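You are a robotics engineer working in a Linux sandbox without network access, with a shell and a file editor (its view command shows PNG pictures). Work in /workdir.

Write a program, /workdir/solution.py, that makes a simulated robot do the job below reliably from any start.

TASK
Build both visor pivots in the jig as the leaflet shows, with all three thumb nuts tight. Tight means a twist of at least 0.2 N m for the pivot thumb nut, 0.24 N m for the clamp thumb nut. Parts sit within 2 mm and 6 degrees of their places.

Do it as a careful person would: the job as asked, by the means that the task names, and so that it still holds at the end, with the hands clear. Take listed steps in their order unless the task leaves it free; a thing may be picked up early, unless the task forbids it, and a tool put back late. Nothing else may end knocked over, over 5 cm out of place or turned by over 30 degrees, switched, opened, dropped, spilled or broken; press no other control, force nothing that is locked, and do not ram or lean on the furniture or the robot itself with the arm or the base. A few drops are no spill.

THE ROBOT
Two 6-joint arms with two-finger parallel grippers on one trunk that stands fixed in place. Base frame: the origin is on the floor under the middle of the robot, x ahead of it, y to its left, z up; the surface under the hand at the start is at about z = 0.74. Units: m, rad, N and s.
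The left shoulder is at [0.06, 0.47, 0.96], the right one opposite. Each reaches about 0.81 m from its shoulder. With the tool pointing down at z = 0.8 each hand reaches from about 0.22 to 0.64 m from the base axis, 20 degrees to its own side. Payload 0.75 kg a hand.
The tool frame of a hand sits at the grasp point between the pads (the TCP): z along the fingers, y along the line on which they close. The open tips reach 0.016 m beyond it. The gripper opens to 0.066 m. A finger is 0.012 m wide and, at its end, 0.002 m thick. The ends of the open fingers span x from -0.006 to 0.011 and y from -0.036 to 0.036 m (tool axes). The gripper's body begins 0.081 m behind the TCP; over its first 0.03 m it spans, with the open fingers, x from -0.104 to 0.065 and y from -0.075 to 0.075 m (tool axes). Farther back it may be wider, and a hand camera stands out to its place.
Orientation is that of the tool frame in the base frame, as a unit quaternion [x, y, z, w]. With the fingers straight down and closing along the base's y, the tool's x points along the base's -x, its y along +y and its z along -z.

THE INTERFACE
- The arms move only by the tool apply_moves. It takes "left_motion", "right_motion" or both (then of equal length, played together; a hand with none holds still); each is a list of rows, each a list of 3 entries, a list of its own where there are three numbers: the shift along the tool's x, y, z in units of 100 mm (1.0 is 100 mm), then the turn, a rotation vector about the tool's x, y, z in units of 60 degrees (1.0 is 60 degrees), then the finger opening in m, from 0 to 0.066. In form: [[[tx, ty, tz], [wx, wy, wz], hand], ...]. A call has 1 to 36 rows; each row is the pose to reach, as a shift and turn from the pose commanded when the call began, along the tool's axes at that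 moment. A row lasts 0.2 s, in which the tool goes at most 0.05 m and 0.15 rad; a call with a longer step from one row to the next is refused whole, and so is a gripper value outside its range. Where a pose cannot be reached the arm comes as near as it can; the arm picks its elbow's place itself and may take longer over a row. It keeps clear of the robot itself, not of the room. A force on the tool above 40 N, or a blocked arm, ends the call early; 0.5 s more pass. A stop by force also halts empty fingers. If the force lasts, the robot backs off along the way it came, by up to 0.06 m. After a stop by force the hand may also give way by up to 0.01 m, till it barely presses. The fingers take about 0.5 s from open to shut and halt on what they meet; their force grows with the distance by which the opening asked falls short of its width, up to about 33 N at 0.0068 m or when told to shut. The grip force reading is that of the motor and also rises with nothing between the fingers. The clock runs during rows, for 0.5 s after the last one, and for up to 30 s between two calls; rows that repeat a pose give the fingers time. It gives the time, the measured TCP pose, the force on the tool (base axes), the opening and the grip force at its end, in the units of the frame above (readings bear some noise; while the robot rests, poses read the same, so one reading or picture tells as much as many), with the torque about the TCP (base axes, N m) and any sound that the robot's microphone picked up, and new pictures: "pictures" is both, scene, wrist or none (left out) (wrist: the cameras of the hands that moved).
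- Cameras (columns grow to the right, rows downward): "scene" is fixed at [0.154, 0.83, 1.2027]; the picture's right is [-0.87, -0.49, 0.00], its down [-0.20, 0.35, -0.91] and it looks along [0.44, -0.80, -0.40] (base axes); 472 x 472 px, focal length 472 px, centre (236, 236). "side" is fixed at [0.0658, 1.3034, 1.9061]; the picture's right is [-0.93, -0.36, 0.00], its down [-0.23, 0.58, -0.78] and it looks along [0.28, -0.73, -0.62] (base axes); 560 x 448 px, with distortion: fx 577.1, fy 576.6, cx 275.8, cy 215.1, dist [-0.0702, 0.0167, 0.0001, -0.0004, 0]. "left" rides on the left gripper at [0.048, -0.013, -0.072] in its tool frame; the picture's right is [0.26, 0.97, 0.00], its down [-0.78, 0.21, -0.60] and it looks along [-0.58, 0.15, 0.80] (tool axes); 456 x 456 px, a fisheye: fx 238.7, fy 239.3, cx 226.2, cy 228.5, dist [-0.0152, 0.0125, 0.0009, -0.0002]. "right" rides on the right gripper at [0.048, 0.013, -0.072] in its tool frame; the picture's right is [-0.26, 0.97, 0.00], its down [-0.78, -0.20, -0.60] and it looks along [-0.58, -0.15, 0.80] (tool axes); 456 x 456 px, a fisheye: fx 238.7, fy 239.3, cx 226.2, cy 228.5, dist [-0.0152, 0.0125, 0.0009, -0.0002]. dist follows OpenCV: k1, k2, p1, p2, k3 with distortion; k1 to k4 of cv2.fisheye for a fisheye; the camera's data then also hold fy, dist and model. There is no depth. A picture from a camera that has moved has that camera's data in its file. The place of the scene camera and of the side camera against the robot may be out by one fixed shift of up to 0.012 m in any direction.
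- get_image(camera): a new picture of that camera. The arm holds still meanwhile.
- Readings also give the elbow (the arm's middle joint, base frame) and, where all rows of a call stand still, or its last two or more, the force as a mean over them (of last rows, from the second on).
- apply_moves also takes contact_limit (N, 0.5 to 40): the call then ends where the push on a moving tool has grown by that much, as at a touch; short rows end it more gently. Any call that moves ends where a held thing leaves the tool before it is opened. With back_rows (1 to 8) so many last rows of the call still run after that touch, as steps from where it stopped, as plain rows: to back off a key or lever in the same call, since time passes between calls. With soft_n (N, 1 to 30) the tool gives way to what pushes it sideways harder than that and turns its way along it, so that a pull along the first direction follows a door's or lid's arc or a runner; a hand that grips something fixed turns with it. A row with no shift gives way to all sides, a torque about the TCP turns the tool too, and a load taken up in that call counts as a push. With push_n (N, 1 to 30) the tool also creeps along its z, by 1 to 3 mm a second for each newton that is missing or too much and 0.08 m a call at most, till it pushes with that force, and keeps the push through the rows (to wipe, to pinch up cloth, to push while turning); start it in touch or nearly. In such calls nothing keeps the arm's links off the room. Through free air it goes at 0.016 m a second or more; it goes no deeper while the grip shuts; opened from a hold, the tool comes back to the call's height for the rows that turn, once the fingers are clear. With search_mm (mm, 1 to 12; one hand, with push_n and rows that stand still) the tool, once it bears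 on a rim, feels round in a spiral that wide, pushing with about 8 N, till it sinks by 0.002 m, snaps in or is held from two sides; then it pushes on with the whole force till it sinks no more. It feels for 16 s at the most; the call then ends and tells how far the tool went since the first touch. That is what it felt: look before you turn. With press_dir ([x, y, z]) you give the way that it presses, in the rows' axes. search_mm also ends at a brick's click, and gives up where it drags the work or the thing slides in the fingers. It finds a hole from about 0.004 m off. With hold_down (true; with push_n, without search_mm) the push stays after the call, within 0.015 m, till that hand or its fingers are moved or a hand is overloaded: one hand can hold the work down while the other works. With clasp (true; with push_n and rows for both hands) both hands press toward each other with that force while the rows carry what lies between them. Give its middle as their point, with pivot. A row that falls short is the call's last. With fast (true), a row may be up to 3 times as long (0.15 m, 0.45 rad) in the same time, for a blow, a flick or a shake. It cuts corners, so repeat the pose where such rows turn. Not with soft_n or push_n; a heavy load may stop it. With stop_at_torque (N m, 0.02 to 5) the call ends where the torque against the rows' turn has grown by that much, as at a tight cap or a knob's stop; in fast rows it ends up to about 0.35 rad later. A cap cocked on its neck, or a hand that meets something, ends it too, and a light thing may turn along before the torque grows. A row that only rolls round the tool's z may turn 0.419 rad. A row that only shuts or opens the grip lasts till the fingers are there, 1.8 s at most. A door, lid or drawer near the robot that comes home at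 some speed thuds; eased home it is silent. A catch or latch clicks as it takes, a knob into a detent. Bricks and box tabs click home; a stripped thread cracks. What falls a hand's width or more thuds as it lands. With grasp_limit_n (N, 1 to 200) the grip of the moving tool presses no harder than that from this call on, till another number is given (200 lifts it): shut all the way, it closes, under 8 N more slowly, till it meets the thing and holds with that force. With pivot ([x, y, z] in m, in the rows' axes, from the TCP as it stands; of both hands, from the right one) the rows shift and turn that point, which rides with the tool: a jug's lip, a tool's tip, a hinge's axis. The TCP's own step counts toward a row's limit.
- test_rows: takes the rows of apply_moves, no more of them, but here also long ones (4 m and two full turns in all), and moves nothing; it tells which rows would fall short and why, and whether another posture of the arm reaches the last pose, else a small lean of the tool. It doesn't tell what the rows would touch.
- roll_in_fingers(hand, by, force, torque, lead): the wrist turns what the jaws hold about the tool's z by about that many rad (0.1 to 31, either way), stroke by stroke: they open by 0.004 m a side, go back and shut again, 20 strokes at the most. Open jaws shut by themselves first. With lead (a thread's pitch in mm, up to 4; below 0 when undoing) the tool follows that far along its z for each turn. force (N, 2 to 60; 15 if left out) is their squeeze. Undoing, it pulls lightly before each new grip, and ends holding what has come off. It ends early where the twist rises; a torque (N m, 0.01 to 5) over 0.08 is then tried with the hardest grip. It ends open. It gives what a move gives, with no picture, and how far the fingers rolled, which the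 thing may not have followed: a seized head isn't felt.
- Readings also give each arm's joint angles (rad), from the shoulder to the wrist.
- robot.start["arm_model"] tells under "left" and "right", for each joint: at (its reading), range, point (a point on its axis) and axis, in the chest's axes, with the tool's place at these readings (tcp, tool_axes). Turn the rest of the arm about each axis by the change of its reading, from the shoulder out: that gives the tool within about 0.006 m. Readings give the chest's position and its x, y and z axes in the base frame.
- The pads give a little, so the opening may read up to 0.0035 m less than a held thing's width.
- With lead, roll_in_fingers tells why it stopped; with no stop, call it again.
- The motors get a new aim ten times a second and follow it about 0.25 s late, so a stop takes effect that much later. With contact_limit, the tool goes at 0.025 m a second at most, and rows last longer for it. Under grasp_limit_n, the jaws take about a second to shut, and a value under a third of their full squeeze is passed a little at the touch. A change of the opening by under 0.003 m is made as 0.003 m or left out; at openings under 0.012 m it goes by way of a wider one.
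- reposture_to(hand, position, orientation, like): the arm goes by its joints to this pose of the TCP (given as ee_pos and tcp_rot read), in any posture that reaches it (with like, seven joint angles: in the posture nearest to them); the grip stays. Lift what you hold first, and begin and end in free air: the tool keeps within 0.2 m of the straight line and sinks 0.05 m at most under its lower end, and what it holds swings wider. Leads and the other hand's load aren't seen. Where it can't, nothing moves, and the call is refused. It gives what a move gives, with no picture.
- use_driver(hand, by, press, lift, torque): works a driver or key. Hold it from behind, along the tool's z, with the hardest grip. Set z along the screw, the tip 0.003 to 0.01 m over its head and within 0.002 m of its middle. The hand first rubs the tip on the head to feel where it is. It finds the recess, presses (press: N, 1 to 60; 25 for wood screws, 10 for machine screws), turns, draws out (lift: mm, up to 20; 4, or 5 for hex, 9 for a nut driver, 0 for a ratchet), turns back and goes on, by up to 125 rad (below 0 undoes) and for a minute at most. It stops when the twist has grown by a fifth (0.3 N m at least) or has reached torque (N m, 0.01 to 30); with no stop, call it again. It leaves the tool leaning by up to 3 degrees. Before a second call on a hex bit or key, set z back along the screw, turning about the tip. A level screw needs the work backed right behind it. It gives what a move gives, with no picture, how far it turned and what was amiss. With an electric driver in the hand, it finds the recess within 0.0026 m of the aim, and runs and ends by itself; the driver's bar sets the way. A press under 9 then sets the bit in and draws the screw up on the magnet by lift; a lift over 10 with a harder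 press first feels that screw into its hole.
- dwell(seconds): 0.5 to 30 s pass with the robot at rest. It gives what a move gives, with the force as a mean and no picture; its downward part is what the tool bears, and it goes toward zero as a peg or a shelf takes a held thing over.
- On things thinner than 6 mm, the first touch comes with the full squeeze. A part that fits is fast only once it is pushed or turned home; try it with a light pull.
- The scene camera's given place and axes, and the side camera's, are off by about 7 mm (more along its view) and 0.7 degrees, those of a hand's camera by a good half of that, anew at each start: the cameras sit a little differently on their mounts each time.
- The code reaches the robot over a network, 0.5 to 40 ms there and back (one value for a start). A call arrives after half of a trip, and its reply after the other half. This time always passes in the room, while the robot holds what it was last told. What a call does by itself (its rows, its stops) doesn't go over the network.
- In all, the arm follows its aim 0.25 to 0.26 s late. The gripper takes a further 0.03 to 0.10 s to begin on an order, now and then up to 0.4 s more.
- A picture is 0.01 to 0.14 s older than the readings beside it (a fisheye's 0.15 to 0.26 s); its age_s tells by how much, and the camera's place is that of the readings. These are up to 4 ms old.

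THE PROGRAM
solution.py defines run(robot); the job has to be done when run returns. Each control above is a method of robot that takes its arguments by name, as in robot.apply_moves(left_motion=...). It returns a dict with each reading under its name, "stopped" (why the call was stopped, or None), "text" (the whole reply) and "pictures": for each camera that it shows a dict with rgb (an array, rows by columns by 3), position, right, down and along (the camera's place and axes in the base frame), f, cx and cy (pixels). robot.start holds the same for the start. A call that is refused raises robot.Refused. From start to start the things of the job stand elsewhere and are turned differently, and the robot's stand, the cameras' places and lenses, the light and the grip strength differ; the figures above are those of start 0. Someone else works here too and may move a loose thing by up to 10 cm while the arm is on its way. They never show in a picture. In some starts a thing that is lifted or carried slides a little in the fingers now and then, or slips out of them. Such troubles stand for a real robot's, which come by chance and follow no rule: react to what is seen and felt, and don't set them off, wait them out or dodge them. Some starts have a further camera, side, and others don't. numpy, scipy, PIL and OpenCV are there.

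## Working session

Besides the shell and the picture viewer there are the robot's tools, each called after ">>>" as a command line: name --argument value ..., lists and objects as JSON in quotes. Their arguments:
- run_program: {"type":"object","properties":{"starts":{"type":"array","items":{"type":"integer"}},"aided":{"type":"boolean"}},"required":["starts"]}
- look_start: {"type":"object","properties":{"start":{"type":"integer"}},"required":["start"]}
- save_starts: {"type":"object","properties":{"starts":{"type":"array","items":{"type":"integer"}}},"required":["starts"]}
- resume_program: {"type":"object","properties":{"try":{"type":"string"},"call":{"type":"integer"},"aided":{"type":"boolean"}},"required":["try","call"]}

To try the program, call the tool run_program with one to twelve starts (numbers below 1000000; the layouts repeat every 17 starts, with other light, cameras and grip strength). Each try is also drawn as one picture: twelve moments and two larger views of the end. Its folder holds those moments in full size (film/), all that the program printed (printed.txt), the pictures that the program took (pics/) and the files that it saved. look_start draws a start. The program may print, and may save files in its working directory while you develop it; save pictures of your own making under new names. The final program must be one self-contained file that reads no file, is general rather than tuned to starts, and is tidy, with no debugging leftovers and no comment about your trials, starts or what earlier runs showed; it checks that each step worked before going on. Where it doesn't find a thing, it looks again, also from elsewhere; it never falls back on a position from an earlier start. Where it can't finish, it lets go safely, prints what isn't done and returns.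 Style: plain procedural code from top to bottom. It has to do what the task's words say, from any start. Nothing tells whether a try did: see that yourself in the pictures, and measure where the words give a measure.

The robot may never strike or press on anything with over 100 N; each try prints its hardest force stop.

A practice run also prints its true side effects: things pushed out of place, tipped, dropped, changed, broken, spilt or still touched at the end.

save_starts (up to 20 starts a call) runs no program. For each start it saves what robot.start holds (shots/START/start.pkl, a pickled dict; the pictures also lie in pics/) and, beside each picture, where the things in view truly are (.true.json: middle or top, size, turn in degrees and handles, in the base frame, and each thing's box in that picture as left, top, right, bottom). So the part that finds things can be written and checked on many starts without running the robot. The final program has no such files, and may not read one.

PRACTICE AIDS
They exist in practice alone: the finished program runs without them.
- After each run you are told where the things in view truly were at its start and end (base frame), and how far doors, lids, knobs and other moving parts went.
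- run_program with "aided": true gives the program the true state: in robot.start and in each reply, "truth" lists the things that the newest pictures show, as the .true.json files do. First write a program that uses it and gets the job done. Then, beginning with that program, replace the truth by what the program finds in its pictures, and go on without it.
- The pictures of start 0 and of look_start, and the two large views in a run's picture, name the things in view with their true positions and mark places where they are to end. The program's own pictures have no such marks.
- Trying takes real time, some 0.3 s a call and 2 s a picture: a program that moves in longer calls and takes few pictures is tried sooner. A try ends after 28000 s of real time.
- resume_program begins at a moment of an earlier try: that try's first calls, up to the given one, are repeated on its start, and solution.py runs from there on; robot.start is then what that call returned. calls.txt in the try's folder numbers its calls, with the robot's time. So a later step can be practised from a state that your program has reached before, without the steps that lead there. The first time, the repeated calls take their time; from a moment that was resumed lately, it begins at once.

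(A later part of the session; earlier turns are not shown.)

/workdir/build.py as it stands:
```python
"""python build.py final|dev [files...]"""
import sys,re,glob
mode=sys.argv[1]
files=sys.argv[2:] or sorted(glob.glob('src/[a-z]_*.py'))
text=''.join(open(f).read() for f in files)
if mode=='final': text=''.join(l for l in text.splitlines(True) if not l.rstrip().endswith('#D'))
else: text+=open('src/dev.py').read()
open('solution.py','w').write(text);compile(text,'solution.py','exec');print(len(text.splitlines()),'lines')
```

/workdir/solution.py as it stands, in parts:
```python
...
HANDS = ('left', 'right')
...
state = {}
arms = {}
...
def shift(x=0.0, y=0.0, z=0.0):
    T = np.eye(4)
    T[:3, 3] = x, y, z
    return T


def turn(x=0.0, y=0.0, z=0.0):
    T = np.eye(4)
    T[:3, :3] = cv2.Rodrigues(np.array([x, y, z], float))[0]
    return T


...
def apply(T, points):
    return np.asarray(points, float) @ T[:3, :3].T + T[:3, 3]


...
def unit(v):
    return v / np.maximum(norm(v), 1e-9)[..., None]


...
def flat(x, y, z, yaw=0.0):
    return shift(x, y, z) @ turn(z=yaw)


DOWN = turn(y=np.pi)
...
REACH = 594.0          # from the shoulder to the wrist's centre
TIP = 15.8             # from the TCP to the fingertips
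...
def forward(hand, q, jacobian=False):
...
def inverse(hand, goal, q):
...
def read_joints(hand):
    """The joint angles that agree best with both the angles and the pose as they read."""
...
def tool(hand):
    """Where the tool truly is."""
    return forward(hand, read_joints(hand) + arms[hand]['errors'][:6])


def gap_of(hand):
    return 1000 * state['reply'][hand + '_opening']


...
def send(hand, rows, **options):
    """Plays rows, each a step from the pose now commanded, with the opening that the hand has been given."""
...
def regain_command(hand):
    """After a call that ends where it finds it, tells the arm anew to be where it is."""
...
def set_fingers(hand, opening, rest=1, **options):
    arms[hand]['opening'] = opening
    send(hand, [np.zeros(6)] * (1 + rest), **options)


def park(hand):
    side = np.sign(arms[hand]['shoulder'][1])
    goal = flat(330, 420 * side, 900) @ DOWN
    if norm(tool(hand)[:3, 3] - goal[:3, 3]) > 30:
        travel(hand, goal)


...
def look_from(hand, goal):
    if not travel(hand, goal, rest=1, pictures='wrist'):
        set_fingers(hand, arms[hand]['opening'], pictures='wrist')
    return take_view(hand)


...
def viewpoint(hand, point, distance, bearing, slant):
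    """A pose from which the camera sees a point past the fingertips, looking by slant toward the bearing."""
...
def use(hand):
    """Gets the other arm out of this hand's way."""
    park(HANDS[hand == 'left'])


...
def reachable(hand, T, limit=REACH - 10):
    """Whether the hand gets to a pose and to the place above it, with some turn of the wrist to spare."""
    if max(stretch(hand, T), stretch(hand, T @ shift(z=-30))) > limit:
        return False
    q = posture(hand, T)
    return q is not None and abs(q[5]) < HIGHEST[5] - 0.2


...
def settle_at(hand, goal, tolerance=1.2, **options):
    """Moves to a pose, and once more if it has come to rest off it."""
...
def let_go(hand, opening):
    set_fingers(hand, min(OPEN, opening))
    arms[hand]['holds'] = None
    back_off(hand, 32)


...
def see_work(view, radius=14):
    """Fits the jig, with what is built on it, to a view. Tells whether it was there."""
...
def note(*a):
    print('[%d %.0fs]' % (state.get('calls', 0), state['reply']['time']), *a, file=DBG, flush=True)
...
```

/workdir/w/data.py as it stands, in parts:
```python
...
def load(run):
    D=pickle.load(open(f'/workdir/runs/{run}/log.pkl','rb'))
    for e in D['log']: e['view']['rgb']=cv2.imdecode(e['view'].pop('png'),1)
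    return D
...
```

>>> run_program --starts '[1,22]' --aided true

```text
start 1: the program ran to its end; ended at 252 s after 113 calls; force stops 0; side effects: none; picture: runs/010_start1/film.png
truly, at the start (base frame, m): pivot jig middle [0.476, -0.048, 0.761], turned 134.0 degrees; back plate middle [0.371, 0.209, 0.766], turned 89.0 degrees; ratchet wheel middle [0.295, 0.154, 0.744], turned 95.0 degrees; pawl middle [0.455, 0.374, 0.752], turned -73.0 degrees; buffer middle [0.293, 0.338, 0.744], turned 39.0 degrees; release catch middle [0.496, 0.191, 0.756], turned 96.0 degrees; pivot cover middle [0.586, 0.359, 0.75], turned -83.0 degrees; back plate middle [0.354, -0.375, 0.766], turned 42.0 degrees; ratchet wheel middle [0.325, -0.274, 0.752], turned -3.0 degrees; pawl middle [0.441, -0.355, 0.752], turned -95.0 degrees; buffer middle [0.552, -0.422, 0.752], turned -33.0 degrees; release catch middle [0.304, -0.215, 0.748], turned -103.0 degrees; pivot cover middle [0.515, -0.304, 0.752], turned -93.0 degrees; pivot thumb nut middle [0.583, 0.125, 0.745], turned 44.0 degrees; pivot thumb nut middle [0.374, -0.289, 0.753], turned -162.0 degrees; clamp thumb nut middle [0.471, -0.426, 0.756], turned 46.0 degrees
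truly, at the end (base frame, m): pivot jig middle [0.428, -0.064, 0.761], turned 131.0 degrees; back plate middle [0.333, -0.129, 0.758], turned 134.0 degrees; ratchet wheel middle [0.295, 0.154, 0.744], turned 95.0 degrees; pawl middle [0.455, 0.374, 0.752], turned -73.0 degrees; buffer middle [0.293, 0.338, 0.744], turned 39.0 degrees; release catch middle [0.496, 0.191, 0.756], turned 96.0 degrees; pivot cover middle [0.586, 0.359, 0.75], turned -83.0 degrees; back plate middle [0.354, -0.375, 0.766], turned 42.0 degrees; ratchet wheel middle [0.325, -0.274, 0.752], turned -3.0 degrees; pawl middle [0.441, -0.355, 0.752], turned -95.0 degrees; buffer middle [0.552, -0.422, 0.752], turned -33.0 degrees; release catch middle [0.304, -0.215, 0.748], turned -103.0 degrees; pivot cover middle [0.515, -0.304, 0.752], turned -93.0 degrees; pivot thumb nut middle [0.583, 0.125, 0.745], turned 44.0 degrees; pivot thumb nut middle [0.374, -0.289, 0.753], turned -162.0 degrees; clamp thumb nut middle [0.471, -0.426, 0.756], turned 46.0 degrees
Traceback (most recent call last):
  File "solution.py", line 1359, in run
    do_step(kind, side)
    ~~~~~~~^^^^^^^^^^^^
  File "solution.py", line 1304, in do_step
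    raise Trouble('lost')
<run_path>.Trouble: lost

start 22: the program ran to its end; ended at 234 s after 96 calls; force stops 0; side effects: none; picture: runs/010_start22/film.png
truly, at the start (base frame, m): pivot jig middle [0.531, -0.032, 0.761], turned -84.0 degrees; back plate middle [0.325, 0.203, 0.766], turned -144.0 degrees; ratchet wheel middle [0.494, 0.369, 0.752], turned 128.0 degrees; pawl middle [0.42, 0.235, 0.752], turned 109.0 degrees; buffer middle [0.322, 0.328, 0.752], turned 171.0 degrees; release catch middle [0.498, 0.286, 0.756], turned 74.0 degrees; pivot cover middle [0.549, 0.169, 0.752], turned -139.0 degrees; back plate middle [0.365, -0.305, 0.766], turned -88.0 degrees; ratchet wheel middle [0.445, -0.28, 0.752], turned -90.0 degrees; pawl middle [0.561, -0.391, 0.752], turned -54.0 degrees; buffer middle [0.3, -0.391, 0.744], turned -99.0 degrees; release catch middle [0.389, -0.484, 0.753], turned -19.0 degrees; pivot cover middle [0.52, -0.305, 0.752], turned -92.0 degrees; pivot thumb nut middle [0.353, 0.388, 0.745], turned -111.0 degrees; pivot thumb nut middle [0.382, -0.394, 0.753], turned 99.0 degrees; clamp thumb nut middle [0.304, -0.295, 0.753], turned 9.0 degrees
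truly, at the end (base frame, m): pivot jig middle [0.526, -0.034, 0.761], turned -85.0 degrees; back plate middle [0.32, 0.048, 0.758], turned 97.0 degrees; ratchet wheel middle [0.494, 0.369, 0.752], turned 128.0 degrees; pawl middle [0.42, 0.235, 0.752], turned 109.0 degrees; buffer middle [0.322, 0.328, 0.752], turned 171.0 degrees; release catch middle [0.498, 0.286, 0.756], turned 74.0 degrees; pivot cover middle [0.549, 0.169, 0.752], turned -139.0 degrees; back plate middle [0.474, -0.194, 0.767], turned 173.0 degrees; ratchet wheel middle [0.445, -0.28, 0.752], turned -90.0 degrees; pawl middle [0.561, -0.391, 0.752], turned -54.0 degrees; buffer middle [0.3, -0.391, 0.744], turned -99.0 degrees; release catch middle [0.389, -0.484, 0.753], turned -19.0 degrees; pivot cover middle [0.52, -0.305, 0.752], turned -92.0 degrees; pivot thumb nut middle [0.353, 0.388, 0.745], turned -111.0 degrees; pivot thumb nut middle [0.382, -0.394, 0.753], turned 99.0 degrees; clamp thumb nut middle [0.304, -0.295, 0.753], turned 9.0 degrees
Traceback (most recent call last):
  File "solution.py", line 1359, in run
    do_step(kind, side)
    ~~~~~~~^^^^^^^^^^^^
  File "solution.py", line 1304, in do_step
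    raise Trouble('lost')
<run_path>.Trouble: lost
```

```bash
cd /workdir; tail -n +6 runs/010_start1/dbg.txt | cut -c1-220 | head -60; echo; tail -n +6 runs/010_start22/dbg.txt | cut -c1-220| head -32
```

```text
[37 104s]    work [ 0.2 -0.5  0.8  1.6  5.5 -0.7] 0.74 0.83
[37 104s] draw right [475.  -45.5 770.8] [array([-35.,   0.,   0.]), array([-70,   0,   0])] 0.12
[38 105s]    arrive [ 2.3  1.1  0.6  1.3 -3.4 -0.9]
[39 106s]    again  [ 1.1  1.2  2.3  5.  -0.6 -4.7]
[41 110s]   > apply_moves stopped in row 7 (right hand): the held thing left the tool; the commanded pose is now the measured one ['stopped in row 7 (right hand): the held thing left the tool; the commanded pose is now t
[41 110s]    short [-3.3  4.   4.6] 0.0
[44 112s]    drawn [-73.8   2.6  -3.1] 0.0
[48 119s]    work [-49.2 -34.3  -0.8  -0.9  -6.5  17.4] 0.51 0.59
[49 123s]    work [ -1.3   0.2  -1.   -0.8   1.  -29.6] 0.74 0.83
[49 123s] draw right [461.  -55.1 769.3] [array([-30.,   0.,   0.]), array([-60,  10,   0])] 0.04
[50 125s]    arrive [ 0.6  0.7  0.6 -1.4 -3.8 -3. ]
[52 128s]    short [-34.7  21.5  -0.7] 7.5
[54 132s]    drawn [-31.1 -12.9   0.7] 7.5
[58 139s]    work [ -1.6  -4.8   0.8  -0.1   3.  -31.9] 0.71 0.59
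[59 143s]    work [ 1.3 -0.1 -0.3  1.3 -3.2 -2.1] 0.77 0.75
[59 143s] draw right [433.7 -64.7 769.7] [array([-15.,   0.,   0.]), array([-30,  20,   0])] 0.0
[60 144s]    arrive [ 1.9  0.4  2.6  1.5 -4.6 -2.2]
[61 145s]    again  [ 1.9  0.6  2.4  4.1 -3.2 -2.1]
[63 148s]    short [-28.1  20.8  -0. ] 7.5
[65 152s]    drawn [-7.6  1.2  0. ] 7.5
[69 158s]    work [ 0.4  0.1 -2.1 -0.  -1.6 -1.8] 0.77 0.59
[72 168s] examine plate [368.1 202.2 746.1  90.1   1.6] False 0.71
[72 168s] lay aside left plate grip [ 38.    0.   20.3 180.    0. ] to [278.5 -59.8 761.3 -90.    0. ]
[73 174s] take left plate [ 0.4 -1.1 -0.2  1.4  3.  -3.5] 0.75
[74 176s]    arrive [ 0.4  3.3 -1.8  3.1  7.  -3.8]
[75 177s]    again  [ 0.2  1.2 -0.4  6.1 -0.1 -0.4]
[76 178s]    in hand plate [-0.3 -0.2  1.6  3.1 13.4  3.7] 0.69 0.93 gap 50.2
[87 201s] examine plate [276.9 -95.7 738.9  90.2   0.1] True 0.65
[87 201s] lay aside right plate grip [17.5  0.  20.3  0.   0. ] to [ 323.7 -113.5  761.3  135.     0. ]
[88 207s] take right plate [-0.3  0.5 -1.5  1.6  4.7 -3.7] 0.75
[89 208s]    arrive [ 2.3  0.6  1.4  7.5 -7.3 -2. ]
[90 209s]    again  [-0.3  1.6  1.6  6.6 -4.4  6.4]
[91 210s]    in hand plate [ 0.3 -0.   1.2 -6.6 -8.3  2.5] 0.77 0.92 gap 52.5
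[100 227s] examine plate [ 334.  -126.8  738.1  135.2    0. ] True 0.77
[100 227s] lay aside right plate grip [17.5  0.  20.3  0.   0. ] to [ 323.7 -121.5  761.3  135.     0. ]
[101 234s] take right plate [ 0.   0.3 -0.4  1.2  0.6  0.4] 0.83
[102 235s]    arrive [ 2.3  2.5  1.9  8.7 -6.8 -2.8]
[103 236s]    again  [ 0.6 -0.7  0.2  2.2  2.5 -2.4]
[104 237s]    in hand plate [ 0.3 -0.   1.4 -1.5 -5.3  2.2] 0.76 0.92 gap 52.2
[113 252s] examine plate [ 339.4 -133.6  738.2  137.5    0.4] False 0.4
Traceback (most recent call last):
  File "solution.py", line 1386, in run
    _run(robot)
    ~~~~^^^^^^^
  File "solution.py", line 1359, in run
    do_step(kind, side)
    ~~~~~~~^^^^^^^^^^^^
  File "solution.py", line 1304, in do_step
    raise Trouble('lost')
<run_path>.Trouble: lost

[34 94s]    work [-0.4  0.6 -0.4  3.8 -2.6  2.9] 0.75 0.75
[34 94s] draw right [534.6 -35.2 769.6] [array([-65.,   0.,   0.]), array([-130,   10,    0])] 0.36
[35 96s]    arrive [ 1.7  1.4  5.1 10.6 -4.3  1.9]
[36 97s]    again  [ 1.6  1.3  4.7  7.2 -8.   1.3]
[38 100s]   > apply_moves stopped in row 5 (right hand): the held thing left the tool; the commanded pose is now the measured one ['stopped in row 5 (right hand): the held thing left the tool; the commanded pose is now t
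[38 100s]    short [-84.2  13.3   0.4] 0.0
[42 107s]    drawn [-198.3   17.6   -7. ] 0.0
[46 114s]    work [ -8.2 -59.8   0.6  -3.7   2.6 -50.9] 0.11 0.73
[50 125s] examine plate [ 335.2  204.1  746.7 -144.1    0. ] True 0.64
[50 125s] lay aside left plate grip [17.5  0.  20.3  0.   0. ] to [361.  193.6 769.3 -90.    0. ]
[51 131s] take left plate [-0.2  1.6  0.2  0.4 -0.8  0. ] 0.82
[52 133s]    arrive [ 0.9  0.8 -0.7 -0.5 -2.8  1.3]
[53 134s]    in hand plate [ 0.   0.1  1.2  4.4 -3.1  0.9] 0.81 0.93 gap 52.4
[62 149s] examine plate [359.8 212.2 747.3 -89.3   0. ] True 0.64
[64 156s] take left plate [ 1.2  0.9 -0.2 -0.9 -1.1 -0.3] 0.83
[65 157s]    arrive [ 0.  -0.8  0.2  1.5 -0.1 -3.6]
[66 158s]    in hand plate [-0.3 -0.   0.9 -4.  -1.4 -0.2] 0.83 0.92 gap 52.4
[70 168s]    in hand plate [  0.1  -0.   -0.2   0.3 -10.5  -1.6] 0.85 0.92 gap 52.4
[70 168s]    work [-13.3 -10.3   0.4  -3.8   2.5  27.5] 0.04 0.86
[70 168s]    error [  3.    1.1  14.6   0.5 -24.1  -3.4]
[71 169s]    in hand plate [ 0.   0.   0.  -0.1 -0.2 -0.2] 0.85 0.92 gap 52.4
[71 169s]    work [-14.2 -11.    0.3  -3.7   2.7  16.6] 0.09 0.86
[71 169s]    error [ 0.7 -0.   8.2  1.5 -2.1 -1.4]
[72 170s]    error [ 1.5  0.2  5.1  3.3 -6.   1.3]
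[73 182s]   > apply_moves None ['the left tool went since the first touch: [-0.0078, -0.0012, -0.0011]']
[73 182s]    pushed [  0.1   5.9 -16.3  -7.7  17.9   5.6]
[73 182s]    in hand plate [ -0.1   0.    0.9   4.  -11.2   1.5] 0.85 0.9 gap 52.4
[73 182s]    work [ -9.2  -9.8   0.5  -3.7   2.6 -27.6] 0.04 0.86
[73 182s]    error [  0.    5.9 -15.5  -3.7   6.7   7. ]
[77 186s]    work [ 6.8  5.   0.1 -4.2  2.5 27.2] 0.13 1.0
[77 186s] TRUE plate 0 [ 37.6 197.8 -16.    0.    0.    2. ] 0
[80 194s] examine plate [ 367.3 -299.6  744.9  -87.8    0.2] False 0.71
```

```bash
cd /workdir && cat > w/resume.py <<'E'
"""python w/resume.py RUN extra.py : builds a solution.py that restores arms/state from a run and then runs extra's run()"""
import sys,pickle,base64,glob,subprocess
D=pickle.load(open(f'runs/{sys.argv[1]}/log.pkl','rb'))
snap=D['snaps'][int(sys.argv[3])] if len(sys.argv)>3 else pickle.dumps((D['arms'],D['state']))
open('w/_snap.py','w').write('''
import pickle, base64
def restore(robot):
    a, s = pickle.loads(base64.b64decode(%r))
    arms.update(a); state.update(s); state.update(robot=robot, reply=robot.start)
    for h in HANDS: arms[h]['command'] = None
''' % base64.b64encode(snap)+open(sys.argv[2]).read())
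subprocess.run(['python','build.py','dev']+sorted(glob.glob('src/[a-z]_*.py'))+['w/_snap.py'])
E
cat > w/x_pull.py <<'E'
def run(robot):
    restore(robot)
    state['things']['jig'] = flat(475,-45.5,740,np.radians(134.6))
    for hand in ('right','left'):
        use(hand)
        stud = apply(state['things']['jig'], [0, 0, 29]); out = unit((stud - arms[hand]['shoulder'])*[1,1,0])
        for lean in np.arange(0, 1.0, 0.04):
            G = turn(z=np.arctan2(out[1], out[0])) @ turn(y=-lean) @ turn(z=np.pi/2) @ DOWN @ shift(-4, 0, 5 - TIP)
            if reachable(hand, shift(*stud) @ G, REACH - 16): break
        arms[hand]['opening'] = 30
        see_work(look_from(hand, shift(*stud) @ G @ shift(z=-45)), 25)
        stud = apply(state['things']['jig'], [0, 0, 29])
        settle_at(hand, shift(*stud) @ G, 2.0); set_fingers(hand, 0)
        start = tool(hand); note(hand, lean, out, gap_of(hand))
        side = np.array([-out[1], out[0], 0]) * (1 if hand == 'right' else -1)
        q = arms[hand]['command']; C = forward(hand, q); total = np.zeros(3)
        for d in [-out * 10] * 8 + [out * 10] * 2 + ([side * 10] * 8 if hand == 'left' else []):
            total += d
            r = send(hand, [np.r_[C[:3,:3].T @ d, 0, 0, 0]] * 3)
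            q = inverse(hand, shift(*total) @ C, q); f = np.array(r[hand + '_ft_force']); m = (tool(hand) - start)[:3, 3]
            note('cmd', np.array([total @ out, total @ side]), 'got', np.array([m @ out, m @ side, m[2]]), 'F', np.array([f @ out, f @ side, f[2]]), 'dq', (q - read_joints(hand)) * 1e3, '%.1f' % gap_of(hand))
            if r['stopped']: break
        regain_command(hand)
        state['things']['jig'] = shift(*(tool(hand) - start)[:2, 3]) @ state['things']['jig']
        let_go(hand, 30)
        see_work(look_from(hand, viewpoint(hand, apply(state['things']['jig'], [0, 0, 16]), 110, 0, 0)), 60)
        park(hand)
E
python w/resume.py 010_start1 w/x_pull.py; sed -n 33,37p runs/010_start1/calls.txt
```

```text
1441 lines
33 84.6 s apply_moves
34 88.1 s apply_moves
35 92.1 s apply_moves
36 100.8 s apply_moves
37 103.7 s apply_moves
```

>>> resume_program --try "runs/010_start1" --call 1 --aided true

```text
start 1: the program ran to its end; ended at 58 s after 40 calls; force stops 1, the hardest at 40 N; side effects: none; picture: runs/011_start1/film.png
truly, at the start (base frame, m): pivot jig middle [0.476, -0.048, 0.761], turned 134.0 degrees; back plate middle [0.371, 0.209, 0.766], turned 89.0 degrees; ratchet wheel middle [0.295, 0.154, 0.744], turned 95.0 degrees; pawl middle [0.455, 0.374, 0.752], turned -73.0 degrees; buffer middle [0.293, 0.338, 0.744], turned 39.0 degrees; release catch middle [0.496, 0.191, 0.756], turned 96.0 degrees; pivot cover middle [0.586, 0.359, 0.75], turned -83.0 degrees; back plate middle [0.354, -0.375, 0.766], turned 42.0 degrees; ratchet wheel middle [0.325, -0.274, 0.752], turned -3.0 degrees; pawl middle [0.441, -0.355, 0.752], turned -95.0 degrees; buffer middle [0.552, -0.422, 0.752], turned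 -33.0 degrees; release catch middle [0.304, -0.215, 0.748], turned -103.0 degrees; pivot cover middle [0.515, -0.304, 0.752], turned -93.0 degrees; pivot thumb nut middle [0.583, 0.125, 0.745], turned 44.0 degrees; pivot thumb nut middle [0.374, -0.289, 0.753], turned -162.0 degrees; clamp thumb nut middle [0.471, -0.426, 0.756], turned 46.0 degrees
truly, at the end (base frame, m): pivot jig middle [0.398, -0.057, 0.761], turned 135.0 degrees; back plate middle [0.371, 0.209, 0.766], turned 89.0 degrees; ratchet wheel middle [0.295, 0.154, 0.744], turned 95.0 degrees; pawl middle [0.455, 0.374, 0.752], turned -73.0 degrees; buffer middle [0.293, 0.338, 0.744], turned 39.0 degrees; release catch middle [0.496, 0.191, 0.756], turned 96.0 degrees; pivot cover middle [0.586, 0.359, 0.75], turned -83.0 degrees; back plate middle [0.354, -0.375, 0.766], turned 42.0 degrees; ratchet wheel middle [0.325, -0.274, 0.752], turned -3.0 degrees; pawl middle [0.441, -0.355, 0.752], turned -95.0 degrees; buffer middle [0.552, -0.422, 0.752], turned -33.0 degrees; release catch middle [0.304, -0.215, 0.748], turned -103.0 degrees; pivot cover middle [0.515, -0.304, 0.752], turned -93.0 degrees; pivot thumb nut middle [0.583, 0.125, 0.745], turned 44.0 degrees; pivot thumb nut middle [0.374, -0.289, 0.753], turned -162.0 degrees; clamp thumb nut middle [0.471, -0.426, 0.756], turned 46.0 degrees
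```

```bash
cd /workdir && cut -c1-200 runs/011_start1/dbg.txt
```

```text
[118 10s]    work [0.7 1.9 0.2 0.8 0.5 1.3] 0.81 0.57
[119 12s]    arrive [  1.4   1.6   4.9  10.4 -10.   -0.3]
[120 13s]    again  [ 0.6  0.9  4.6  6.5 -6.2 -2.5]
[121 14s] right 0.08 [ 0.7  0.7 -0. ] 7.8
[122 15s] cmd [-10.   0.] got [-3.7  0.1  0.1] F [32.7  0.6 -1. ] dq [ -1.8 -56.4  21.1   2.6   7.3   4.6] 8.1
[123 16s] cmd [-20.   0.] got [-15.4  -0.7   0.2] F [28.5 -0.3 -1.3] dq [ -0.8 -53.2  13.8   3.5   4.3   3.5] 8.1
[124 17s] cmd [-30.   0.] got [-25.9  -0.6   0.2] F [28.2  0.7 -2.7] dq [ -0.7 -46.9  -0.8   2.7  17.4   6.9] 8.1
[125 18s] cmd [-40.   0.] got [-34.9   0.4   0.4] F [29.7  1.4 -4.1] dq [ -1.9 -48.7   1.2   0.5  20.    4.5] 8.1
[126 19s] cmd [-50.   0.] got [-44.7  -0.7   0.4] F [28.5 -0.7 -5.2] dq [ -0.5 -51.6   5.2   2.   15.3   2.1] 8.1
[127 20s] cmd [-60.   0.] got [-56.    0.5   0.7] F [25.8  0.5 -5.1] dq [ -1.8 -48.6  -1.3  -1.1  16.4   4.8] 8.1
[128 22s] cmd [-70.   0.] got [-64.7  -0.4   0.8] F [26.  -0.  -4.7] dq [ -0.9 -51.7   3.4   1.   16.3   2. ] 8.1
[129 23s] cmd [-80.  -0.] got [-75.1   0.3   1.1] F [24.6  0.1 -5.3] dq [ -1.7 -51.    0.8  -1.2  17.5   6.6] 8.1
[130 24s] cmd [-70.   0.] got [-75.4   0.3   1.3] F [-12.4   1.2  -7.5] dq [ -1.4 -33.4 -30.   -1.7   5.6   4.9] 7.8
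[131 25s] cmd [-60.   0.] got [-71.9   0.1   1.3] F [-30.5   0.1  -0.3] dq [ -0.7 -27.6 -38.6  -2.4 -16.8  -2.1] 7.5
[136 30s]    work [-2.3  0.9 -2.1  0.3  2.1 29. ] 0.78 0.62
[138 39s]    work [ 1.8 -0.6  1.9 -0.4 -2.6 -2.5] 0.76 0.62
[139 40s]    arrive [-1.   0.4 -2.2 -2.5 -4.1 -0.7]
[140 41s]    again  [-1.5  0.5 -2.2 -3.4 -0.8 -1.8]
[141 42s] left 0.52 [ 0.5 -0.8 -0. ] 14.5
[142 43s] cmd [-10.   0.] got [-3.7  0.1  0.8] F [35.1 -0.5  0.1] dq [  2.3 -35.9  21.   -5.8  12.7   1.6] 14.8
[143 44s] cmd [-20.   0.] got [-12.6   0.2   1.9] F [34.5  0.3  0.1] dq [  2.7 -35.6  22.2  -8.9  14.7   7.1] 14.5
[144 46s] cmd [-30.   0.] got [-22.4  -0.2   2.2] F [34.  -0.7  0.5] dq [  3.3 -35.2  21.5  -9.2  15.1   5.4] 14.5
[145 47s] cmd [-40.   0.] got [-32.3  -0.6   2.2] F [32.1 -1.1  1. ] dq [  3.9 -35.9  22.9  -9.4  12.    6.9] 14.5
[146 48s] cmd [-50.  -0.] got [-42.3  -0.5   2.5] F [28.5 -0.4  0.1] dq [  4.1 -34.8  21.1 -11.3  12.9   9.1] 14.5
[147 49s]   > apply_moves stopped in row 3 (left hand): the force on the tool passed its limit at 40 N (the readings are from after the stop); the commanded pose is now the measured one ['stops so far
[147 49s] cmd [-60.  -0.] got [-50.6  -0.4   2.3] F [-10.2   0.4  -0.7] dq [  3.  -41.7  34.9  -4.8   1.7   2.5] 14.2
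[148 50s]   > reposture_to None ['stops so far: 1, the hardest at 40 N']
[149 51s]   > apply_moves None ['stops so far: 1, the hardest at 40 N']
[150 52s]   > apply_moves None ['stops so far: 1, the hardest at 40 N']
[151 53s]   > reposture_to None ['stops so far: 1, the hardest at 40 N']
[152 55s]   > apply_moves None ['stops so far: 1, the hardest at 40 N']
[152 55s]    work [-0.4  1.1 -1.2 -3.8  7.3 -1.6] 0.72 1.0
[153 58s]   > apply_moves None ['stops so far: 1, the hardest at 40 N']
```

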